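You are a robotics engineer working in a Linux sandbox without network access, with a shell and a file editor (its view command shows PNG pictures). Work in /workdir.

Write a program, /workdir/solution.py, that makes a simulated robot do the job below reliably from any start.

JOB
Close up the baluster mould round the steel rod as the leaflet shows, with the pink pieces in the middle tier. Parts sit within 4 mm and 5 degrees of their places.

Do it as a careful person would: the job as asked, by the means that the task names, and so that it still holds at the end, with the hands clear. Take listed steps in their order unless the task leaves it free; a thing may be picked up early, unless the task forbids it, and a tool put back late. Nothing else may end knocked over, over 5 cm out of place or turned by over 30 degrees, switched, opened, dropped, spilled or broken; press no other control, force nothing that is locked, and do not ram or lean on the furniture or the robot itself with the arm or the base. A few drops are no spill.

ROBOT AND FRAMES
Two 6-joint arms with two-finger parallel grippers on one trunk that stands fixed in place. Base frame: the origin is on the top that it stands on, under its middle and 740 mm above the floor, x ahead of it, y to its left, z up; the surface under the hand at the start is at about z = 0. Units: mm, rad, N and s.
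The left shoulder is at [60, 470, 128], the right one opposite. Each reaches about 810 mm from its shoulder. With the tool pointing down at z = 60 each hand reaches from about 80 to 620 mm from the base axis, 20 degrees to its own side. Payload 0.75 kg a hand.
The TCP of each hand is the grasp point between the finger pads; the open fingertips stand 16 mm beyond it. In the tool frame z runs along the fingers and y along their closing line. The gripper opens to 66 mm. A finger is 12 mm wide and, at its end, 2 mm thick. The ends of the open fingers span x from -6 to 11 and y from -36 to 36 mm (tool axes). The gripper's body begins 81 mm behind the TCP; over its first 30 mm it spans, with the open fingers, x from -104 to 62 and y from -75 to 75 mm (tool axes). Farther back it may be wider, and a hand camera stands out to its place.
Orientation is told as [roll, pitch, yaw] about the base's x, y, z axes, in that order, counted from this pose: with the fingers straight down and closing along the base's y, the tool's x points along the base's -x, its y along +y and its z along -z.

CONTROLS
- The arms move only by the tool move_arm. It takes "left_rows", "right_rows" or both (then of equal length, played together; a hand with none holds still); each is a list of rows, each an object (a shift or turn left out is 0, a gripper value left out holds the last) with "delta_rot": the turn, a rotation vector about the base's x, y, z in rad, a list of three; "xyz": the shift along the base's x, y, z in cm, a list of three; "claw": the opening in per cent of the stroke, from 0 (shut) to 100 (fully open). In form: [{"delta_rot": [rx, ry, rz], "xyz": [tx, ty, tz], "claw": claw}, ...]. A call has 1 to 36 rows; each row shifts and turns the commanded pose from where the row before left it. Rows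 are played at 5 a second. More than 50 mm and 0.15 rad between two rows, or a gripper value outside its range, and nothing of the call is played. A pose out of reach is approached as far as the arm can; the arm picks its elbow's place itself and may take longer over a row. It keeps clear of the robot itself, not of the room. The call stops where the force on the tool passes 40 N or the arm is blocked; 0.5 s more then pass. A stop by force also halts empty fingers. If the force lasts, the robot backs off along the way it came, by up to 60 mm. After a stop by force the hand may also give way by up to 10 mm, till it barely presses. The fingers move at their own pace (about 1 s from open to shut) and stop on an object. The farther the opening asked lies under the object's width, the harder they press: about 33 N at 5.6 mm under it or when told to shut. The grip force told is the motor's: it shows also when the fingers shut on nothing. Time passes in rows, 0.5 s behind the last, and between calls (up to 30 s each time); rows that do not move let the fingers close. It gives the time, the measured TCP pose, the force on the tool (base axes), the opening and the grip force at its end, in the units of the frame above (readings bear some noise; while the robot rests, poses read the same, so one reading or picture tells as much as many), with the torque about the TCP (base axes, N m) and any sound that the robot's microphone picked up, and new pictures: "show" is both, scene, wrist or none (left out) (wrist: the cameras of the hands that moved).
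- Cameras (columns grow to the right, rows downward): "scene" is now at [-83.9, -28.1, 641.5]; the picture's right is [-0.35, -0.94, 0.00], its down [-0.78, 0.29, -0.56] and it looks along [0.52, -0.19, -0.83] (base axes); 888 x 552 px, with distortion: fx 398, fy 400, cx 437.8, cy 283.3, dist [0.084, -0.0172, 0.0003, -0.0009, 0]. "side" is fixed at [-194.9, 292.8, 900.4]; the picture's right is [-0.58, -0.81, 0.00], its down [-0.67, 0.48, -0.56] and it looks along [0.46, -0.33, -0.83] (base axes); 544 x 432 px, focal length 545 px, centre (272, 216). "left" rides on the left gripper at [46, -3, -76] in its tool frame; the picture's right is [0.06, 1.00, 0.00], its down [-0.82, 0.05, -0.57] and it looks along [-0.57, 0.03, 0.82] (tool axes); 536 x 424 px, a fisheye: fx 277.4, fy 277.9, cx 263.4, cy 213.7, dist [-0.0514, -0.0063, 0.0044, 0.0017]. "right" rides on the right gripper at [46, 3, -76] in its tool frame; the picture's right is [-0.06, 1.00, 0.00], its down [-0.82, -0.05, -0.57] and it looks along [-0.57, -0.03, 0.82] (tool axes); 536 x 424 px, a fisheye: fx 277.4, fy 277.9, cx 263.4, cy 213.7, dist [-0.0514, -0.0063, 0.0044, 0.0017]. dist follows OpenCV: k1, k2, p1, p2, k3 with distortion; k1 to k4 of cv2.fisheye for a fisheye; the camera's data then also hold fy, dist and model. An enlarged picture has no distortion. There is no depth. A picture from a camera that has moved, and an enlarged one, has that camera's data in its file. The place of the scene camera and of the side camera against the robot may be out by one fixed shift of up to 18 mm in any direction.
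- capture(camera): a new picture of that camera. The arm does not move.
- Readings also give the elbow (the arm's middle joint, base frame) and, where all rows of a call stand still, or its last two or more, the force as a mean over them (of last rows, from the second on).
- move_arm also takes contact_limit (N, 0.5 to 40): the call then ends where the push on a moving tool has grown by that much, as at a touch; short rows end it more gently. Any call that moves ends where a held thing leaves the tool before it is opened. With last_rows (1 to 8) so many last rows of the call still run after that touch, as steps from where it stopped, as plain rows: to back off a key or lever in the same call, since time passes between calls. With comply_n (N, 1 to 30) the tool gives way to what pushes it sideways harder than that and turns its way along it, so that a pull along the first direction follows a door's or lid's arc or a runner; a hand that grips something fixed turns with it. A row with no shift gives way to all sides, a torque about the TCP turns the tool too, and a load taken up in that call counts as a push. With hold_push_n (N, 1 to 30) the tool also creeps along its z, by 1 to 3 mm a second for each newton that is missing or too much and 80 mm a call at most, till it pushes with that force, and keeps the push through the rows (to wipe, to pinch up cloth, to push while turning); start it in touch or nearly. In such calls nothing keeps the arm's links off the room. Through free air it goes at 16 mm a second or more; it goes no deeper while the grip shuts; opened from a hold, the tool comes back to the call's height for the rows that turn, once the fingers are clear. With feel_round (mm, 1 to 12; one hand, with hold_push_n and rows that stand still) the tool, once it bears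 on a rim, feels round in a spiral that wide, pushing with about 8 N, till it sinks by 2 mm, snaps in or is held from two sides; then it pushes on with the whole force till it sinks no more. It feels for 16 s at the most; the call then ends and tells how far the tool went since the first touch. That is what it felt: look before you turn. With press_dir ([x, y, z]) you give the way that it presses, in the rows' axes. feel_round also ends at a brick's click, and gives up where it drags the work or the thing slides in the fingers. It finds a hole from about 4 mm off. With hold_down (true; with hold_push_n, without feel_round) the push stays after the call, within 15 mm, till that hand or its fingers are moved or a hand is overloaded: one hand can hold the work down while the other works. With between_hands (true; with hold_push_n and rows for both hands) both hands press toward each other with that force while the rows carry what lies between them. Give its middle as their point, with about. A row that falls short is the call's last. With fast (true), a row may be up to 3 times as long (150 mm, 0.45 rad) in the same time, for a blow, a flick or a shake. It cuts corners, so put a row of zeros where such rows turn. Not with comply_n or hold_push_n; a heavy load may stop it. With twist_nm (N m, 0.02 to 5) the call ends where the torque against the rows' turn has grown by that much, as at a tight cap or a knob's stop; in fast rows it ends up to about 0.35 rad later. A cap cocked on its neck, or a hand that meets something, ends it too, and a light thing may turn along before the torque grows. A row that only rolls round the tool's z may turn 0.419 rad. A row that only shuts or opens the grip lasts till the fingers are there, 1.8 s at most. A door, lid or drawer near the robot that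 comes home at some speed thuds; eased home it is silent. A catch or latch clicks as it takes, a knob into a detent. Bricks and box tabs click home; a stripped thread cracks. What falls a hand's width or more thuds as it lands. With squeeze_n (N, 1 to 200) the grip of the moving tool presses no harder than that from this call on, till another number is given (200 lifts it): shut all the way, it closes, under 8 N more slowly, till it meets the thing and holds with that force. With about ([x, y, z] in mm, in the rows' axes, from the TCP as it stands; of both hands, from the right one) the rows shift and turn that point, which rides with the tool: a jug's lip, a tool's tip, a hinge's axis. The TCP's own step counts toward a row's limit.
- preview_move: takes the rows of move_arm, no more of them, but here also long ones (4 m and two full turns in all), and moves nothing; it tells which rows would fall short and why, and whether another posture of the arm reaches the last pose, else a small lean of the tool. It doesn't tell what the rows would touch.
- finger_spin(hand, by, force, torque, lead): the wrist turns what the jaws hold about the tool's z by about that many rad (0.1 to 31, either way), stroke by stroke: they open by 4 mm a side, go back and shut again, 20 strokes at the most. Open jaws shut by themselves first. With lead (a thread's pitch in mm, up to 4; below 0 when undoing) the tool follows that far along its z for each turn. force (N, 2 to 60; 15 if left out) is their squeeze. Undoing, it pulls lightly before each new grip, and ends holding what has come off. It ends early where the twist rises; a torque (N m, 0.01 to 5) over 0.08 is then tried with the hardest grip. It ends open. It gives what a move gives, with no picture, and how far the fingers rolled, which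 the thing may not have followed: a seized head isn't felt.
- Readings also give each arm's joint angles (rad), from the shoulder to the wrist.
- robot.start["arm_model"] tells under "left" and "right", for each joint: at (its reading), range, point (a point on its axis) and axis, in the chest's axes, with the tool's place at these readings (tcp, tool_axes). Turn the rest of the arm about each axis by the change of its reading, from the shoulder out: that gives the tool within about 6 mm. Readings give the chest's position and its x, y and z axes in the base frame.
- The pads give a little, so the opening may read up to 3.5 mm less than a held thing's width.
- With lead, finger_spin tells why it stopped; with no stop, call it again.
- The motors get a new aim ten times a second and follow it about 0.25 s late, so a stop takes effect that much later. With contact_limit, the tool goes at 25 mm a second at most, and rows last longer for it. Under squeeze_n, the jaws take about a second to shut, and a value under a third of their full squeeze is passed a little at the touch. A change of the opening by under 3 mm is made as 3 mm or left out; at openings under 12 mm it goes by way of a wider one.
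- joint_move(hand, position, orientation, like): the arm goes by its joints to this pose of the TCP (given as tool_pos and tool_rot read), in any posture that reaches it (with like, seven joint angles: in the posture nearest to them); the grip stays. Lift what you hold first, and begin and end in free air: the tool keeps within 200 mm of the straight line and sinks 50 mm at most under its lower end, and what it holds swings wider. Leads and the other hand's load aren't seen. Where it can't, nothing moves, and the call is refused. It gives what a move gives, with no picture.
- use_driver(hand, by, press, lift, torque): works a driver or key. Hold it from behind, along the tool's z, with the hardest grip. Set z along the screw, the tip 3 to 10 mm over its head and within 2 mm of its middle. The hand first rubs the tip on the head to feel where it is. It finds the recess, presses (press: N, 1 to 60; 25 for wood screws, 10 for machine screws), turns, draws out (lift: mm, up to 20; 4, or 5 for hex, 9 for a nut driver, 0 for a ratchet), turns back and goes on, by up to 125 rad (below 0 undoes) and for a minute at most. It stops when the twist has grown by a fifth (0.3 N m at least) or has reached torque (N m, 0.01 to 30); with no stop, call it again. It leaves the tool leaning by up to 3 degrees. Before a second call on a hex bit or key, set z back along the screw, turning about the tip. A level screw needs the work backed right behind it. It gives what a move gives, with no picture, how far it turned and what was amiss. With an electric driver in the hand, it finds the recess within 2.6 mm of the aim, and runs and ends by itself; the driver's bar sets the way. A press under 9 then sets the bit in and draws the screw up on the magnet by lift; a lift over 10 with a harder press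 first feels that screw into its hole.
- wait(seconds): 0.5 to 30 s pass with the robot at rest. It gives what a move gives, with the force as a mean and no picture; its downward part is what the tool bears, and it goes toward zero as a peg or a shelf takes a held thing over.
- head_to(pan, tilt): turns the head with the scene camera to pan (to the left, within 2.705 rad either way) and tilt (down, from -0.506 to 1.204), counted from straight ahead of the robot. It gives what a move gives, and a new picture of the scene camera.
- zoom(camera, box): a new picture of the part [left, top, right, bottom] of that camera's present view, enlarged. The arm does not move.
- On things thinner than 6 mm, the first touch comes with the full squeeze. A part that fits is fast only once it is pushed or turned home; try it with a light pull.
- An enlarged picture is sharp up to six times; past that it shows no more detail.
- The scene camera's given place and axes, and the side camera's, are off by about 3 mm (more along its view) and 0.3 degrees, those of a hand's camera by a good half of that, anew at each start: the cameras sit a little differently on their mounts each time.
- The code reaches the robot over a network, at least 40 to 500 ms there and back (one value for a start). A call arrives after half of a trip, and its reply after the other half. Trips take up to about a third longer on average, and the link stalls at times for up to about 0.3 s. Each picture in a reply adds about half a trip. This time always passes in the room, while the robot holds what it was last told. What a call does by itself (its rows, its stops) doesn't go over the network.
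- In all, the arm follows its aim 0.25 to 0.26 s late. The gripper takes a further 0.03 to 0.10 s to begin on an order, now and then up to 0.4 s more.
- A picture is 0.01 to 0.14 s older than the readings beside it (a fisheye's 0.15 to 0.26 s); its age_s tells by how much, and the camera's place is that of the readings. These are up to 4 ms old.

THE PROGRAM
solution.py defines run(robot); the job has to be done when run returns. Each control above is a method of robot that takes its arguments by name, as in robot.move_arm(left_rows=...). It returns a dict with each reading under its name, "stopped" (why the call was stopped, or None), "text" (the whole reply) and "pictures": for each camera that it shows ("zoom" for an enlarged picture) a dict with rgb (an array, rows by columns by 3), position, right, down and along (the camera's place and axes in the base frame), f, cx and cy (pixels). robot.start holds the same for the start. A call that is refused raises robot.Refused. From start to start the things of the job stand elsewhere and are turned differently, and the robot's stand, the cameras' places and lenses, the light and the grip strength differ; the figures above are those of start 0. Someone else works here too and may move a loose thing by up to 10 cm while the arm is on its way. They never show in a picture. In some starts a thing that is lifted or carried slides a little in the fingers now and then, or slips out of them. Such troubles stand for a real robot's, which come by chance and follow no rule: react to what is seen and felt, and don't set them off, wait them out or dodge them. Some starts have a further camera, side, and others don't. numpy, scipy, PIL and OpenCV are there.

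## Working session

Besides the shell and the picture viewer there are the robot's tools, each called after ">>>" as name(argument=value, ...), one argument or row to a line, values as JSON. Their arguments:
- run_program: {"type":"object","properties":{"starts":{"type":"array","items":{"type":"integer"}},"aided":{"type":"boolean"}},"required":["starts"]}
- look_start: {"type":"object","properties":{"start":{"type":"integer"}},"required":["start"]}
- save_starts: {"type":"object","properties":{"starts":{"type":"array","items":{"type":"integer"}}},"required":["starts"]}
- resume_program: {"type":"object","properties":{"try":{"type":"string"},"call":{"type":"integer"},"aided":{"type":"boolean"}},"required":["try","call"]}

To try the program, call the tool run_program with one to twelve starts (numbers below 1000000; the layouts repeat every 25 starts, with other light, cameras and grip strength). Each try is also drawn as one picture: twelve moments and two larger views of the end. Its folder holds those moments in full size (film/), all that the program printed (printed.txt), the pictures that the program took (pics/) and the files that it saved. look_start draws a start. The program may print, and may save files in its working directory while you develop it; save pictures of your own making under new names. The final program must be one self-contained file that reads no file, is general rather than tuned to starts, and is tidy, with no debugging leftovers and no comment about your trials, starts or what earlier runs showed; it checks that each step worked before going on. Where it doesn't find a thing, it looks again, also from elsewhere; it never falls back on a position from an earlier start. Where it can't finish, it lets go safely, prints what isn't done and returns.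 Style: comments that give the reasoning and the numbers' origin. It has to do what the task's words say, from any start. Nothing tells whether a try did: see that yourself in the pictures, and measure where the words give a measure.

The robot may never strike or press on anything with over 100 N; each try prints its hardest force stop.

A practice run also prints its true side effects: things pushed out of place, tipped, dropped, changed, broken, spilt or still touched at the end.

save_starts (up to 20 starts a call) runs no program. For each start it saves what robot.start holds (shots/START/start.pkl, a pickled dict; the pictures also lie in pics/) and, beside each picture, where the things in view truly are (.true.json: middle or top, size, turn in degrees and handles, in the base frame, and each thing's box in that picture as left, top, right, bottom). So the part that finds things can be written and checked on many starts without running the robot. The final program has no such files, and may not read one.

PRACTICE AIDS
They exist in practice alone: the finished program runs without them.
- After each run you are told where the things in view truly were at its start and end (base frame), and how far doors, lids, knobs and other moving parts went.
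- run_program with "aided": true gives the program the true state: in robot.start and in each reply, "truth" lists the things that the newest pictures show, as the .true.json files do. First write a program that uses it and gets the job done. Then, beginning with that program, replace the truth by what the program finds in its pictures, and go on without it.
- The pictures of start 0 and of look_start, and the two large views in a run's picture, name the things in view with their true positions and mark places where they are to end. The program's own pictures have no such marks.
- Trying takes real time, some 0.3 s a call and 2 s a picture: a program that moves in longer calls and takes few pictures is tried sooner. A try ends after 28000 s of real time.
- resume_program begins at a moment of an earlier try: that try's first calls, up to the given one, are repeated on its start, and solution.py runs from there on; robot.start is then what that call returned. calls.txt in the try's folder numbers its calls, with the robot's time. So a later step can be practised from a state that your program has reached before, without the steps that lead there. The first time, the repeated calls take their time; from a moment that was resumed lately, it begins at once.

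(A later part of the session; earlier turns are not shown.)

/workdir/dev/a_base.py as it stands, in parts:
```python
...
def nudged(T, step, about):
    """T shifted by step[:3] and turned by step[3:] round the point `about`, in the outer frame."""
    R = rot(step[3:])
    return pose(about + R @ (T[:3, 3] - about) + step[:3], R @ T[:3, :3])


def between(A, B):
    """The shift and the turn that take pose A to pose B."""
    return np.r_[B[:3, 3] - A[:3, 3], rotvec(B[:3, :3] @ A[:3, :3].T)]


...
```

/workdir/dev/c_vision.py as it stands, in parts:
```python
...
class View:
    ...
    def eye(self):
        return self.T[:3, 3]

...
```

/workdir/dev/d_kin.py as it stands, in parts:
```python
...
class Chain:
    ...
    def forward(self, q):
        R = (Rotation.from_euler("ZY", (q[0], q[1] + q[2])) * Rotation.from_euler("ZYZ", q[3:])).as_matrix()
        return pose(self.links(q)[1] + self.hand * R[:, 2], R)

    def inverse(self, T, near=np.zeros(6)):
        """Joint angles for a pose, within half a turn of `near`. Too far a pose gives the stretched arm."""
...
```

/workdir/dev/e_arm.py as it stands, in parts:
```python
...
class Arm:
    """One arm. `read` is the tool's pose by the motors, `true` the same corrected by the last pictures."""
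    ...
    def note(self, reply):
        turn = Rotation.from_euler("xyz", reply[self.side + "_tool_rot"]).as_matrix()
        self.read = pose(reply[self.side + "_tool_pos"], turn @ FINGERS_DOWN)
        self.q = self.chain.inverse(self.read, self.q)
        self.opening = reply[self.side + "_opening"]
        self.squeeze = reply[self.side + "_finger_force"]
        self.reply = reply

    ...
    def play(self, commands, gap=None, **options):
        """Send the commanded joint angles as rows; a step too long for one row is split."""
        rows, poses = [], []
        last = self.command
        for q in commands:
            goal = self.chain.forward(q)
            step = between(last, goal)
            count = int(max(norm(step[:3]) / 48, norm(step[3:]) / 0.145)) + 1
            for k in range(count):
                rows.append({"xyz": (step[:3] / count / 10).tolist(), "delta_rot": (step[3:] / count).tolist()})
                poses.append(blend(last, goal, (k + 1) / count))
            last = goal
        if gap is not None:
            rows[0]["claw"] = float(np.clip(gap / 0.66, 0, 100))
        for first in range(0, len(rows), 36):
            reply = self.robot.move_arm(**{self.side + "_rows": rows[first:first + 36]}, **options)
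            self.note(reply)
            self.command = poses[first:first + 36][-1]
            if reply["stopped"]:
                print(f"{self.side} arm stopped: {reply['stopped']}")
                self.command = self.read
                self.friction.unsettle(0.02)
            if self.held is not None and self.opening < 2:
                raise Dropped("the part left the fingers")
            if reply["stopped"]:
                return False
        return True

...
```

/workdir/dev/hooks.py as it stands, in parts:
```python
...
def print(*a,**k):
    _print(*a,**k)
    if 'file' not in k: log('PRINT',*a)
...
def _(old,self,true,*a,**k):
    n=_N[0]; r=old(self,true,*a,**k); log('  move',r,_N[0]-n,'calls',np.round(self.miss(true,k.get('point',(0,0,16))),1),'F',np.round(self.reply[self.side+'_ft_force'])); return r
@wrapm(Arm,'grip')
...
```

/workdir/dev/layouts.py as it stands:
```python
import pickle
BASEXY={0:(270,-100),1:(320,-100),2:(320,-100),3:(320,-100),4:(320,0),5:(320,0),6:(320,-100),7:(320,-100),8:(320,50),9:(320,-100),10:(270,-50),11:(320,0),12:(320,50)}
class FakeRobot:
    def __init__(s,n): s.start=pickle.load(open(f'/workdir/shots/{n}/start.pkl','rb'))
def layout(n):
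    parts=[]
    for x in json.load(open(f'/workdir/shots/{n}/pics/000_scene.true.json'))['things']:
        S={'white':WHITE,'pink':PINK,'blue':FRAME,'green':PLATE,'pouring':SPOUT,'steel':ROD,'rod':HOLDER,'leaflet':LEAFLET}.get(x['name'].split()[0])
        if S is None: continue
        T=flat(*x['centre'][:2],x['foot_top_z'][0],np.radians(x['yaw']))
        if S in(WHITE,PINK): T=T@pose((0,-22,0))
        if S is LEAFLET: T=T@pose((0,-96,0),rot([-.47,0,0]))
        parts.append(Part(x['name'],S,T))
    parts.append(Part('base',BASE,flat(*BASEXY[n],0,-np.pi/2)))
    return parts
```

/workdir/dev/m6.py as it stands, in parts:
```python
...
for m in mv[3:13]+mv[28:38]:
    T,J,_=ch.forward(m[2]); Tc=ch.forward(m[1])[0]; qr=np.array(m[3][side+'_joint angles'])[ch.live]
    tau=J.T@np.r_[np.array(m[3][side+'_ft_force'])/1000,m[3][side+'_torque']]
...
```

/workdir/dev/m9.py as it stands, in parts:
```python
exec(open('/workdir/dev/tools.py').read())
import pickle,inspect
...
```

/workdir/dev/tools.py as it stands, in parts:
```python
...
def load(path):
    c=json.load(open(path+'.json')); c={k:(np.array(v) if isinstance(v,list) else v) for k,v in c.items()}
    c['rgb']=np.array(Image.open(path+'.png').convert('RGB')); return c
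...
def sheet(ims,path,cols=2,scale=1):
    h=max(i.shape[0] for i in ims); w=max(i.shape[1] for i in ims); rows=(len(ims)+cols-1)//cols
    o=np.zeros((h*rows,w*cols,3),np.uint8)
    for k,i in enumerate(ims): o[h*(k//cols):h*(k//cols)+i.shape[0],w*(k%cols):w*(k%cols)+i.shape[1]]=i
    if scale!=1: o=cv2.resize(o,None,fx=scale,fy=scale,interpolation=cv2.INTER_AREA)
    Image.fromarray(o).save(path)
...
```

```bash
cd /workdir; cat > /tmp/id.py <<'E'
exec(open('/workdir/dev/tools.py').read()); exec(open('/workdir/dev/layouts.py').read())
import matplotlib; matplotlib.use('Agg'); import matplotlib.pyplot as plt
def recs(path):
    f=open(path,'rb'); o=[]
    while True:
        try: o.append(pickle.load(f))
        except EOFError: return o
def series(run,n,side):
    r=FakeRobot(n); arm=Arm(r,side); cmd=arm.read.copy(); ch=arm.chain; out=[]; qc=arm.q
    for k,name,args,rep,_ in recs(f'/workdir/runs/{run}/rec.pkl'):
        rows=args.get(side+'_rows')
        if rows is None and name!='wait': continue
        qs=[]
        for row in rows or []:
            cmd=nudged(cmd,np.r_[np.array(row.get('xyz',[0,0,0]))*10,row.get('delta_rot',[0,0,0])],cmd[:3,3]); qc=ch.inverse(cmd,qc); qs.append(qc)
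        arm.note(rep); q=arm.q; T=ch.forward(q)
        J=np.stack([between(T,ch.forward(q+e*1e-5))/1e-5 for e in np.eye(6)],1); J[:3]/=1000
        tau=J.T@np.r_[rep[side+'_ft_force'],rep[side+'_torque']]
        out.append(dict(k=k,t=rep['time_s'],qc=qc,q=q,tau=tau,rows=len(rows or []),qs=qs,qj=np.array(rep[side+'_joint angles'])))
    return out
if __name__=='__main__':
  fig,ax=plt.subplots(6,4,figsize=(24,15))
  for c,side in enumerate(('left','right')):
    S=series('009_start4',4,side); S=[s for s in S if s['rows']<=3]
    if side=='right': S=[s for s in S if s['k']>118]
    else: S=[s for s in S if s['k']<=118]
    lag=np.array([s['qc']-s['q'] for s in S]); tau=np.array([s['tau'] for s in S]); q=np.array([s['q'] for s in S]); qc=np.array([s['qc'] for s in S])
    for j in range(6):
        h=len(S)//2
        for sl,col in((slice(0,h),'b'),(slice(h,None),'r')):
            ax[j,2*c].plot((qc[sl,j]-q[sl,j].mean())*1e3,(q[sl,j]-q[sl,j].mean())*1e3,col+'.-',lw=.5); ax[j,2*c+1].plot(lag[sl,j]*1e3,tau[sl,j],col+'.')
        ax[j,2*c].grid(); ax[j,2*c+1].grid()
  plt.tight_layout(); plt.savefig('/workdir/v/a.png',dpi=75)
E
python3 /tmp/id.py
```

```text
Traceback (most recent call last):
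  File "/tmp/id.py", line 2, in <module>
    import matplotlib; matplotlib.use('Agg'); import matplotlib.pyplot as plt
    ^^^^^^^^^^^^^^^^^
ModuleNotFoundError: No module named 'matplotlib'
```

View /workdir/v/a.png

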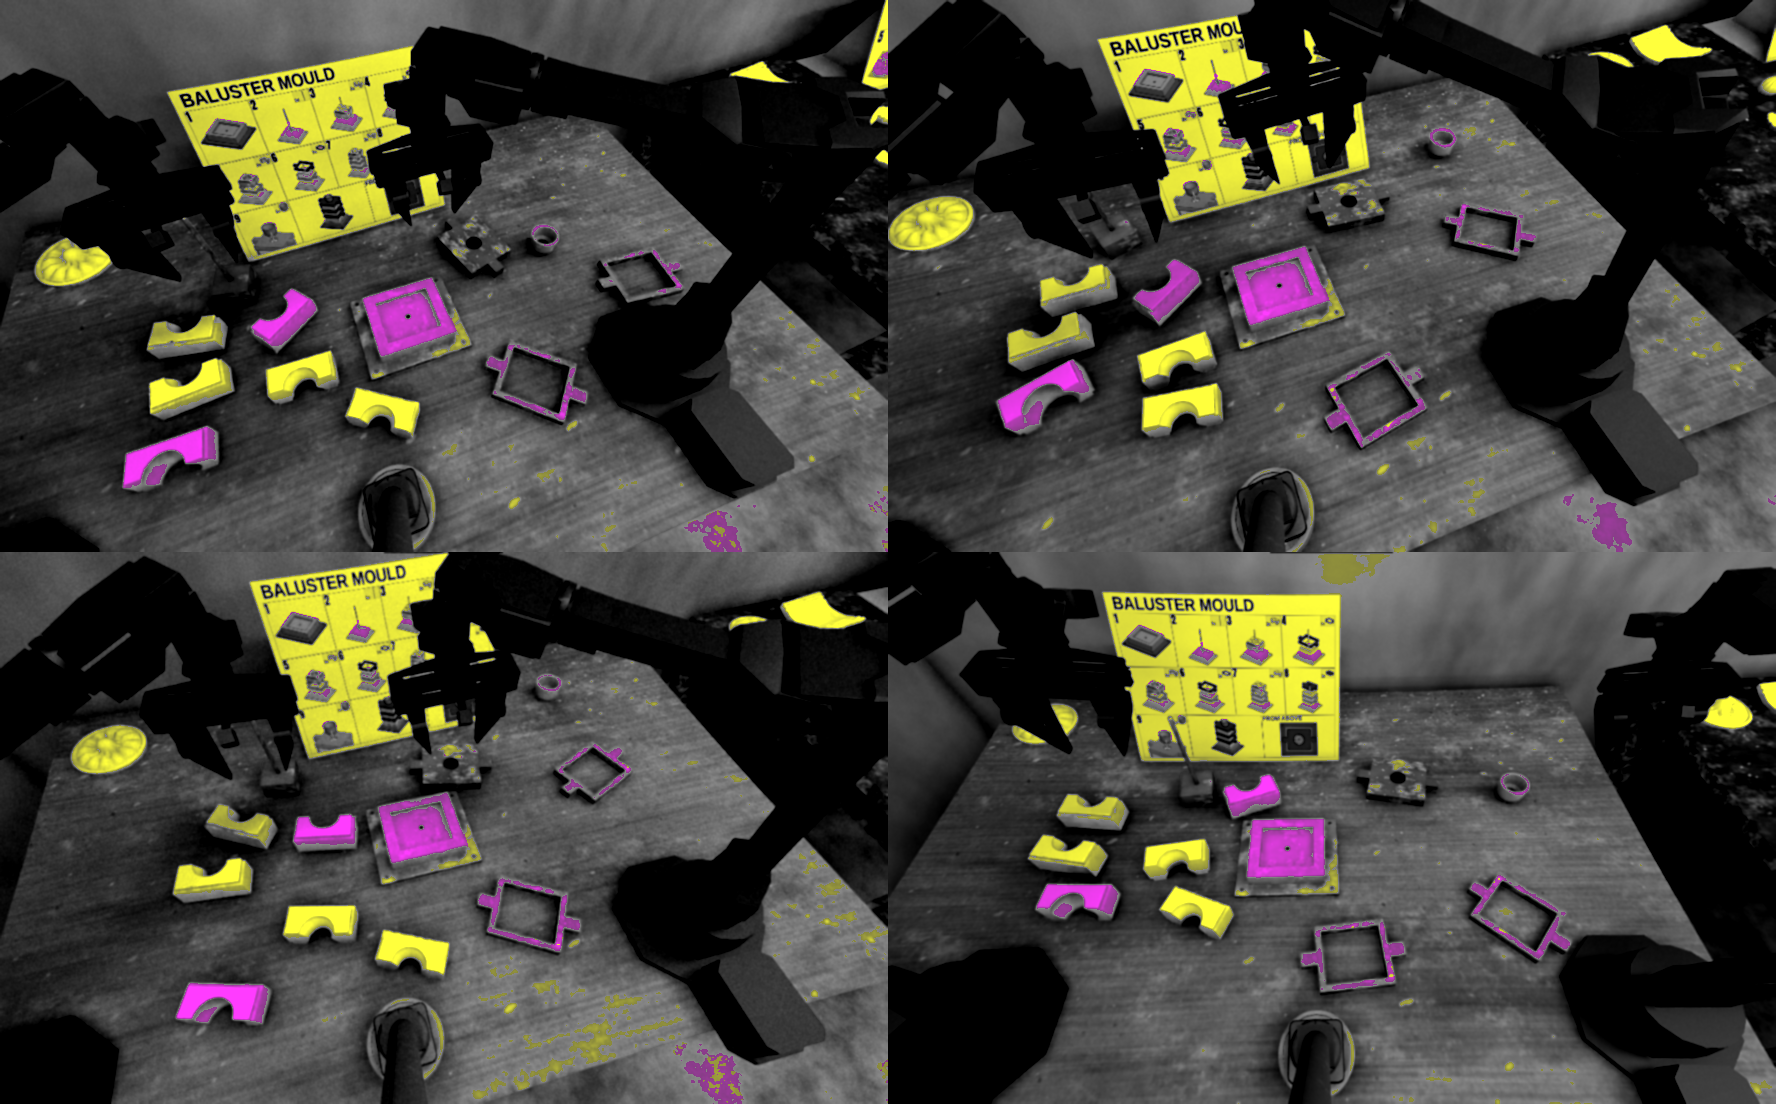

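```bash
cd /workdir; python3 - <<'E'
s=open('/tmp/id.py').read()
s=s.replace("import matplotlib; matplotlib.use('Agg'); import matplotlib.pyplot as plt\n",'''def plot(sets,w=450,h=200,line=True,title=''):
    im=np.full((h,w,3),255,np.uint8); X=np.concatenate([s[0] for s in sets]); Y=np.concatenate([s[1] for s in sets])
    f=lambda x,y:np.c_[10+(x-X.min())/(np.ptp(X)+1e-9)*(w-20),h-10-(y-Y.min())/(np.ptp(Y)+1e-9)*(h-30)].astype(np.int32)
    for (x,y),col in zip(sets,((0,0,220),(220,0,0),(0,150,0),(0,0,0))):
        p=f(x,y)
        if line: cv2.polylines(im,[p],False,col,1,cv2.LINE_AA)
        for a in p: cv2.circle(im,tuple(a.tolist()),2,col,-1)
    cv2.putText(im,f"{title} x {X.min():.1f}..{X.max():.1f} y {Y.min():.2f}..{Y.max():.2f}",(5,13),0,.42,(0,0,0),1,cv2.LINE_AA); cv2.rectangle(im,(0,0),(w-1,h-1),(128,128,128)); return im
''')
a=s.index("if __name__")
open('/workdir/dev/idlib.txt','w').write(s[:a])
open('/tmp/id.py','w').write('''exec(open('/workdir/dev/idlib.txt').read())
P={}
for c,side in enumerate(('left','right')):
    S=series('009_start4',4,side); S=[s for s in S if s['rows']<=3 and (s['k']>119)==(side=='right')]
    lag=np.array([s['qc']-s['q'] for s in S]); tau=np.array([s['tau'] for s in S]); q=np.array([s['q'] for s in S]); qc=np.array([s['qc'] for s in S])
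    h=len(S)//2; print(len(S)); sl=(slice(0,h),slice(h,None))
    for j in range(6):
        P[j,2*c]=plot([((qc[s,j]-q[s,j].mean())*1e3,(q[s,j]-q[s,j].mean())*1e3) for s in sl],title=f'{side} j{j} q/qc')
        P[j,2*c+1]=plot([(lag[s,j]*1e3,tau[s,j]) for s in sl],line=False,title='tau/lag')
        print(side,j,[np.polyfit(lag[s,j],tau[s,j],1).round(2).tolist() for s in sl],[round(np.std(tau[s,j]-np.polyval(np.polyfit(lag[s,j],tau[s,j],1),lag[s,j])),3) for s in sl])
sheet([P[j,c] for j in range(6) for c in range(4)],'/workdir/v/a.png',4)
''')
E
python3 /tmp/id.py
```

```text
100
left 0 [[-164.36, 0.69], [-100.17, 1.38]] [np.float64(0.556), np.float64(0.784)]
left 1 [[-91.93, -1.71], [-20.91, 0.21]] [np.float64(1.627), np.float64(1.031)]
left 2 [[-357.71, 9.21], [-396.56, 7.29]] [np.float64(2.168), np.float64(1.088)]
left 3 [[-32.82, -1.08], [-39.54, -1.28]] [np.float64(0.308), np.float64(0.548)]
left 4 [[-47.64, -2.07], [-49.3, -1.17]] [np.float64(1.861), np.float64(1.646)]
left 5 [[-2.81, 0.1], [0.84, -0.03]] [np.float64(0.049), np.float64(0.046)]
100
right 0 [[-187.02, 0.41], [44.66, -0.44]] [np.float64(0.639), np.float64(0.541)]
right 1 [[-79.84, -0.67], [-32.41, 0.31]] [np.float64(1.213), np.float64(0.725)]
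right 2 [[-244.91, -2.08], [-377.29, 0.68]] [np.float64(2.029), np.float64(1.504)]
right 3 [[1.71, -0.02], [-1.66, -0.13]] [np.float64(0.275), np.float64(0.438)]
right 4 [[-31.0, -0.19], [-218.62, -2.89]] [np.float64(1.606), np.float64(1.041)]
right 5 [[-0.9, -0.01], [-2.73, 0.03]] [np.float64(0.061), np.float64(0.053)]
```

View /workdir/v/a.png

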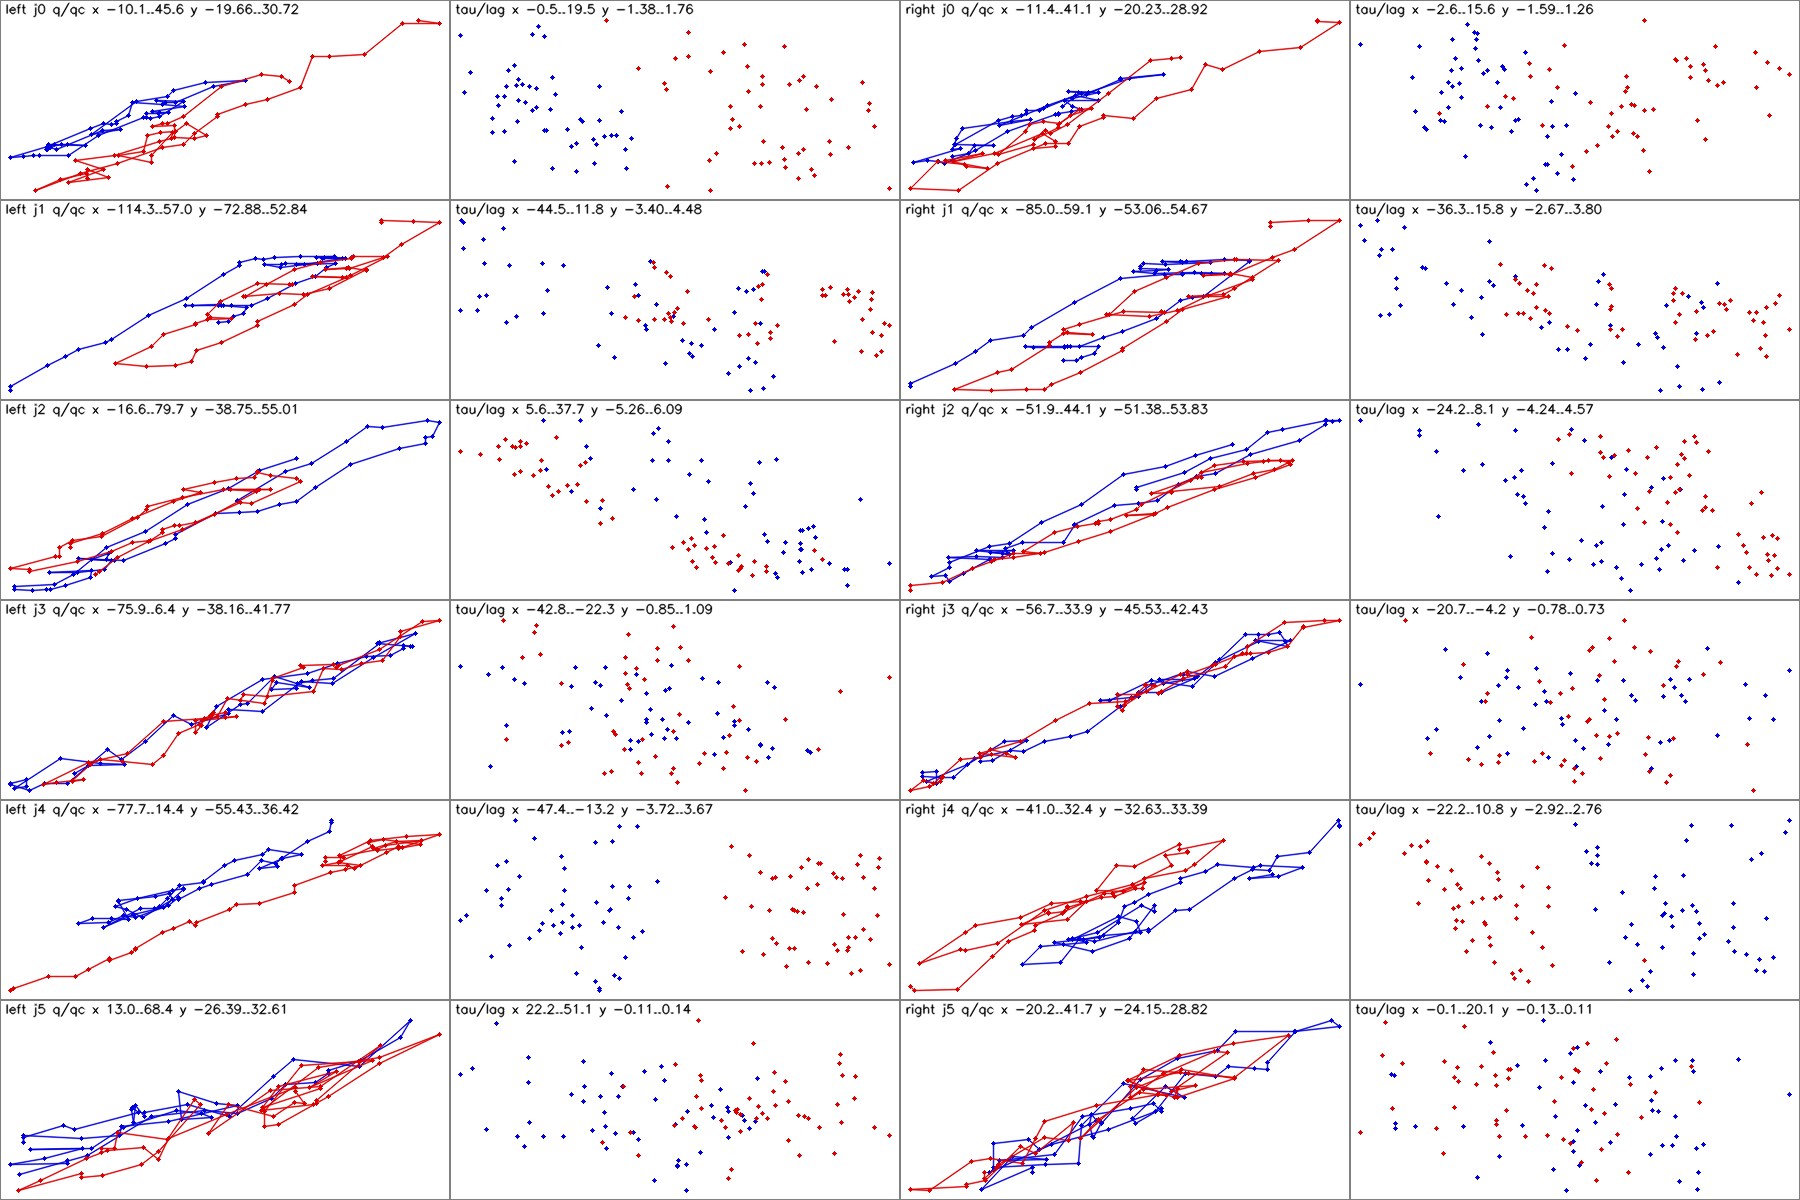

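```bash
cd /workdir && ls dev runs && wc -l dev/*.py && cat build.sh && cat dev/a_base.py dev/b_shapes.py
```

```text
dev:
a_base.py
b_shapes.py
c_vision.py
d_kin.py
e_arm.py
f_plan.py
g_job.py
geo.py
hooks.py
idlib.txt
layouts.py
m1.py
m2.py
m3.py
m4.py
m5.py
m6.py
m7.py
m8.py
m9.py
t_plan.txt
tools.py
x1.py
x2.py
x3.py

runs:
002_start4
003_start4
004_start4
005_start11
005_start12
005_start5
005_start8
006_start4
007_start4
008_start4
009_start1
009_start12
009_start4
009_start8
   77 dev/a_base.py
  212 dev/b_shapes.py
  345 dev/c_vision.py
   52 dev/d_kin.py
  175 dev/e_arm.py
  214 dev/f_plan.py
  247 dev/g_job.py
   13 dev/geo.py
   76 dev/hooks.py
   15 dev/layouts.py
   27 dev/m1.py
   13 dev/m2.py
   35 dev/m3.py
   18 dev/m4.py
   20 dev/m5.py
   10 dev/m6.py
   20 dev/m7.py
   23 dev/m8.py
   71 dev/m9.py
   23 dev/tools.py
   41 dev/x1.py
   56 dev/x2.py
   36 dev/x3.py
 1819 total
#!/bin/sh
# build.sh [extra dev files]: with no arguments, the clean program
cd /workdir; cat dev/[a-z]_*.py "$@" > solution.py; python3 -c "import ast;ast.parse(open('solution.py').read())"; wc -l solution.py
import copy

import cv2
import numpy as np
from scipy.spatial.transform import Rotation

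UP = np.array([0.0, 0.0, 1.0])


# ----------------------------------------------------------------------------- poses
def rot(vector):
    return Rotation.from_rotvec(np.asarray(vector, float)).as_matrix()


def rotvec(matrix):
    return Rotation.from_matrix(matrix).as_rotvec()


def pose(position=(0, 0, 0), rotation=None):
    T = np.eye(4)
    T[:3, 3] = position
    if rotation is not None:
        T[:3, :3] = rotation
    return T


def flat(x, y, z, yaw):
    return pose((x, y, z), rot(UP * yaw))


def inv(T):
    return pose(-T[:3, :3].T @ T[:3, 3], T[:3, :3].T)


def apply(T, points):
    return np.asarray(points, float) @ T[:3, :3].T + T[:3, 3]


def shifted(T, shift):
    return pose(T[:3, 3] + shift, T[:3, :3])


def nudged(T, step, about):
    """T shifted by step[:3] and turned by step[3:] round the point `about`, in the outer frame."""
    R = rot(step[3:])
    return pose(about + R @ (T[:3, 3] - about) + step[:3], R @ T[:3, :3])


def between(A, B):
    """The shift and the turn that take pose A to pose B."""
    return np.r_[B[:3, 3] - A[:3, 3], rotvec(B[:3, :3] @ A[:3, :3].T)]


def blend(A, B, share):
    return nudged(A, between(A, B) * share, A[:3, 3])


def yaw_of(T):
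    return np.arctan2(T[1, 0], T[0, 0])


def tilt_of(T):
    return np.degrees(np.arccos(np.clip(T[2, 2], -1, 1)))


def wrap(angle, period=2 * np.pi):
    return (angle + period / 2) % period - period / 2


def norm(vector):
    return float(np.linalg.norm(vector))


def first(pair):
    return pair[0]


# ----------------------------------------------------------------------------- shapes
def ring(radius, z, start=0.0, end=2 * np.pi):
    angle = np.linspace(start, end, 40)
    return np.c_[radius * np.cos(angle), radius * np.sin(angle), np.full(40, z)]


def outline(corners, z):
    """The sides of a closed polygon at height z."""
    points = [(x, y, z) for x, y in corners]
    return list(zip(points, points[1:] + points[:1]))


def oblong(a, b):
    return [(a, b), (-a, b), (-a, -b), (a, -b)]


def prism(corners, low, high):
    return outline(corners, low) + outline(corners, high) + [((x, y, low), (x, y, high)) for x, y in corners]


def in_box(P, a, b, low, high):
    return (abs(P[..., 0]) < a) & (abs(P[..., 1]) < b) & (P[..., 2] > low) & (P[..., 2] < high)


def radius_of(P):
    return np.hypot(P[..., 0], P[..., 1])


def lattice(low, high, pitch):
    axes = [np.linspace(a, b, int((b - a) / pitch) + 2) for a, b in zip(low, high)]
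    return np.stack(np.meshgrid(*axes), -1).reshape(-1, 3)


def box_points(low, high, pitch):
    grid = lattice(low, high, pitch)
    return grid[np.any((grid == low) | (grid == high), 1)]


class Shape:
    """A part as the cameras see it: points on its sharp edges and a test for what is solid.

    `cones` lists round walls as (r_low, z_low, r_high, z_high): their outline depends on the view.
    """

    def __init__(self, colour, lines, solid, cones=(), pitch=2.5, boxes=None):
        self.colour, self.solid, self.cones = colour, solid, cones
        points, tangents = [], []
        for line in lines:
            line = np.asarray(line, float)
            steps = np.diff(line, axis=0)
            run = np.r_[0, np.cumsum(np.linalg.norm(steps, axis=1))]
            count = max(1, int(run[-1] / pitch))
            at = (np.arange(count) + 0.5) * run[-1] / count
            points.append(np.stack([np.interp(at, run, line[:, k]) for k in range(3)], 1))
            tangents.append(steps[np.searchsorted(run, at) - 1])
        self.points = np.concatenate(points)
        self.tangents = np.concatenate(tangents)
        self.tangents /= np.linalg.norm(self.tangents, axis=1, keepdims=True)
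        self.low, self.high = self.points.min(0), self.points.max(0)
        self.middle = (self.low + self.high) / 2
        self.reach = np.linalg.norm(self.points - self.middle, axis=1).max()
        grid = lattice(self.low + 0.5, self.high - 0.5, 3.5)
        self.filling = grid[solid(grid)]
        self.boxes = boxes or [(self.low, self.high)]

    def edges(self, eye):
        """Edge points and their directions for a camera at `eye`, all in the part's frame."""
        points, tangents = [self.points], [self.tangents]
        for r0, z0, r1, z1 in self.cones:
            # A ray grazes a cone where the wall's normal is square to it.
            grazing = (r0 + (r1 - r0) / (z1 - z0) * (eye[2] - z0)) / max(radius_of(eye), 1e-6)
            if abs(grazing) < 1:
                for side in (1, -1):
                    angle = np.arctan2(eye[1], eye[0]) + side * np.arccos(grazing)
                    out = np.array([np.cos(angle), np.sin(angle), 0])
                    low, run = out * r0 + UP * z0, out * (r1 - r0) + UP * (z1 - z0)
                    share = np.arange(1, norm(run), 2.0) / norm(run)
                    points.append(low + share[:, None] * run)
                    tangents.append(np.tile(run / norm(run), (len(share), 1)))
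        return np.concatenate(points), np.concatenate(tangents)


def half_shape(colour, waist, a=50.03, b=43.87, sa=46.04, sb=39.86, h=8, H=50, ch=1.5, mouth=25.82, lip=4):
    """Half a tier. Origin: the cavity's axis at the foot; the parting face is y = 0, the back at +y."""
    def cavity(z):
        return mouth + (waist - mouth) * np.sin(np.pi * np.clip((z - lip) / (H - 2 * lip), 0, 1))

    def open_outline(x, y, z):
        return [((x, 0, z), (x, y, z)), ((x, y, z), (-x, y, z)), ((-x, y, z), (-x, 0, z))]

    lines = []
    for face, edge, shoulder in ((0, ch, h), (H, H - ch, H - h)):
        lines += open_outline(sa - ch, sb - ch, face) + open_outline(sa, sb, edge)
        lines += open_outline(sa, sb, shoulder) + open_outline(a, b, shoulder) + [ring(mouth, face, 0, np.pi)]
        for s in (1, -1):
            lines += [((s * mouth, 0, face), (s * (sa - ch), 0, face)), ((s * sa, 0, shoulder), (s * a, 0, shoulder))]
            lines += [((s * sa, y, edge), (s * sa, y, shoulder)) for y in (0, sb)]
    z = np.linspace(lip, H - lip, 23)
    for s in (1, -1):
        lines += [((s * a, y, h), (s * a, y, H - h)) for y in (0, b)] + [np.c_[s * cavity(z), 0 * z, z]]

    def solid(P):
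        inset = np.clip(abs(P[..., 2] - H / 2) - (H / 2 - ch), 0, None)
        block = in_box(P, a, b, h, H - h) | in_box(P, sa - inset, sb - inset, 0, H)
        return block & (P[..., 1] > 0) & (radius_of(P) > cavity(P[..., 2]))

    return Shape(colour, lines, solid)


def lugged_outline(a, b, L, w):
    side = [(a, -b), (a, -w), (L, -w), (L, w), (a, w), (a, b)]
    return side + [(-x, -y) for x, y in side]


def lugged_boxes(a, b, L, w, H):
    return [((-a, -b, 0), (a, b, H)), ((-L, -w, 0), (L, w, H))]


def frame_shape(a=56.74, b=50.75, L=81.75, w=10.8, H=14.4, pa=46.97, pb=40.93):
    def solid(P):
        return (in_box(P, a, b, 0, H) | in_box(P, L, w, 0, H)) & ~in_box(P, pa, pb, -1, H + 1)

    lines = prism(lugged_outline(a, b, L, w), 0, H) + prism(oblong(pa, pb), 0, H)
    return Shape("blue", lines, solid, boxes=lugged_boxes(a, b, L, w, H))


def plate_shape(a=56.75, b=50.74, L=81.8, w=10.85, H=19.43, hole=15.85, recess=8.7):
    def solid(P):
        body = (in_box(P, a, b, 0, H) | in_box(P, L, w, 0, H)) & (radius_of(P) > hole)
        return body & ~in_box(P, 47, 41, -1, recess)

    lines = prism(lugged_outline(a, b, L, w), 0, H) + [ring(hole, H), ring(hole, recess)]
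    return Shape("green", lines, solid, boxes=lugged_boxes(a, b, L, w, H))


def base_shape(a=65.77, b=59.78, low=8.2, H=36.8, pa=47.02, pb=40.93, floor=30, hole=4.4):
    def solid(P):
        return in_box(P, a, b, 0, H) & ~in_box(P, pa, pb, floor, H + 1)

    lines = prism(oblong(a, b), low, H) + prism(oblong(pa, pb), floor, H) + [ring(hole, floor)]
    return Shape("yellow", lines, solid, boxes=[((-a, -b, 0), (a, b, H)), ((-a - 20, -b - 20, 0), (a + 20, b + 20, low))])


def spout_shape(top=26, H=38, foot=23, neck=10, inner=22.9, bore=12.3, ledge=12.1, plug=15):
    def solid(P):
        r, z = radius_of(P), P[..., 2]
        outer = np.where(z > neck, foot + (top - foot) * (z - neck) / (H - neck), plug)
        return (z > 0) & (z < H) & (r < outer) & (r > np.where(z > ledge, outer - (top - inner), bore))

    lines = [ring(top, H), ring(inner, H), ring(foot, neck), ring(bore, ledge), ring(plug, 0)]
    return Shape("orange", lines, solid, cones=[(foot, neck, top, H)], pitch=2)


def rod_shape(r=4, H=190):
    def solid(P):
        return (radius_of(P) < r - 0.1) & (P[..., 2] > 0) & (P[..., 2] < H)

    return Shape("steel", [ring(r, 0), ring(r, H)], solid, cones=[(r, 0, r, H)], pitch=1)


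def holder_shape(a=30, H=36):
    return Shape("brown", prism(oblong(a, a), 0, H), lambda P: in_box(P, a, a, 0, H))


def leaflet_shape(a=210, H=297):
    """An A3 sheet. Origin: the middle of its foot; it stands leaning back."""
    return Shape("paper", prism(oblong(a, 1), 0, H), lambda P: in_box(P, a, 1, 0, H), boxes=[((-a, -1, 0), (a, 80, H))])


class Hand:
    """The gripper as a solid in the tool frame, measured on pictures of it. The tips are at z = 16."""

    middle, reach = np.array([0.0, 0.0, -100.0]), 150.0
    RAIL = ((-24, -75, -100), (24, 75, -74))
    WRIST = ((-30, -32, -230), (30, 32, -100))
    CAMERA = ((24, -14, -94), (62, 14, -72))
    MOUNT = ((-110, -24, -137), (-55, 24, -86))
    BRACKET = ((-55, -12, -125), (-24, 12, -98))

    def __init__(self, opening, boxes=(RAIL, WRIST, CAMERA, MOUNT, BRACKET)):
        self.opening, self.boxes = opening, boxes

    def finger(self, back):
        """Half width, inner and outer face of a finger, `back` mm behind its tip."""
        half = self.opening / 2
        return np.minimum(5.5 + 0.34 * back, 29), half + 0.1 * back, half + 2 + np.minimum(0.45 * back, 24)

    def solid(self, P):
        back = 16 - P[..., 2]
        width, inner, outer = self.finger(back)
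        across = abs(P[..., 1])
        hit = (back > -1) & (back < 92) & (abs(P[..., 0]) < width + 1) & (across > inner - 1) & (across < outer + 1)
        for low, high in self.boxes:
            hit |= np.all((P > low) & (P < high), -1)
        return hit

    def finger_points(self):
        back = np.arange(0, 92, 7.0)
        width, inner, outer = self.finger(back)
        rib = 5.5 + 0.1 * back  # the outer side is only a rib
        return np.concatenate([np.c_[a * x, s * y, 16 - back]
                               for a in (-1, 0, 1) for s in (-1, 1) for x, y in ((width, inner), (rib, outer))])

    def body_points(self):
        return np.concatenate([box_points(low, high, 16) for low, high in self.boxes])


WHITE, PINK = half_shape("white", 17), half_shape("pink", 34)
FRAME, PLATE, BASE, SPOUT = frame_shape(), plate_shape(), base_shape(), spout_shape()
ROD, HOLDER, LEAFLET = rod_shape(), holder_shape(), leaflet_shape()
```

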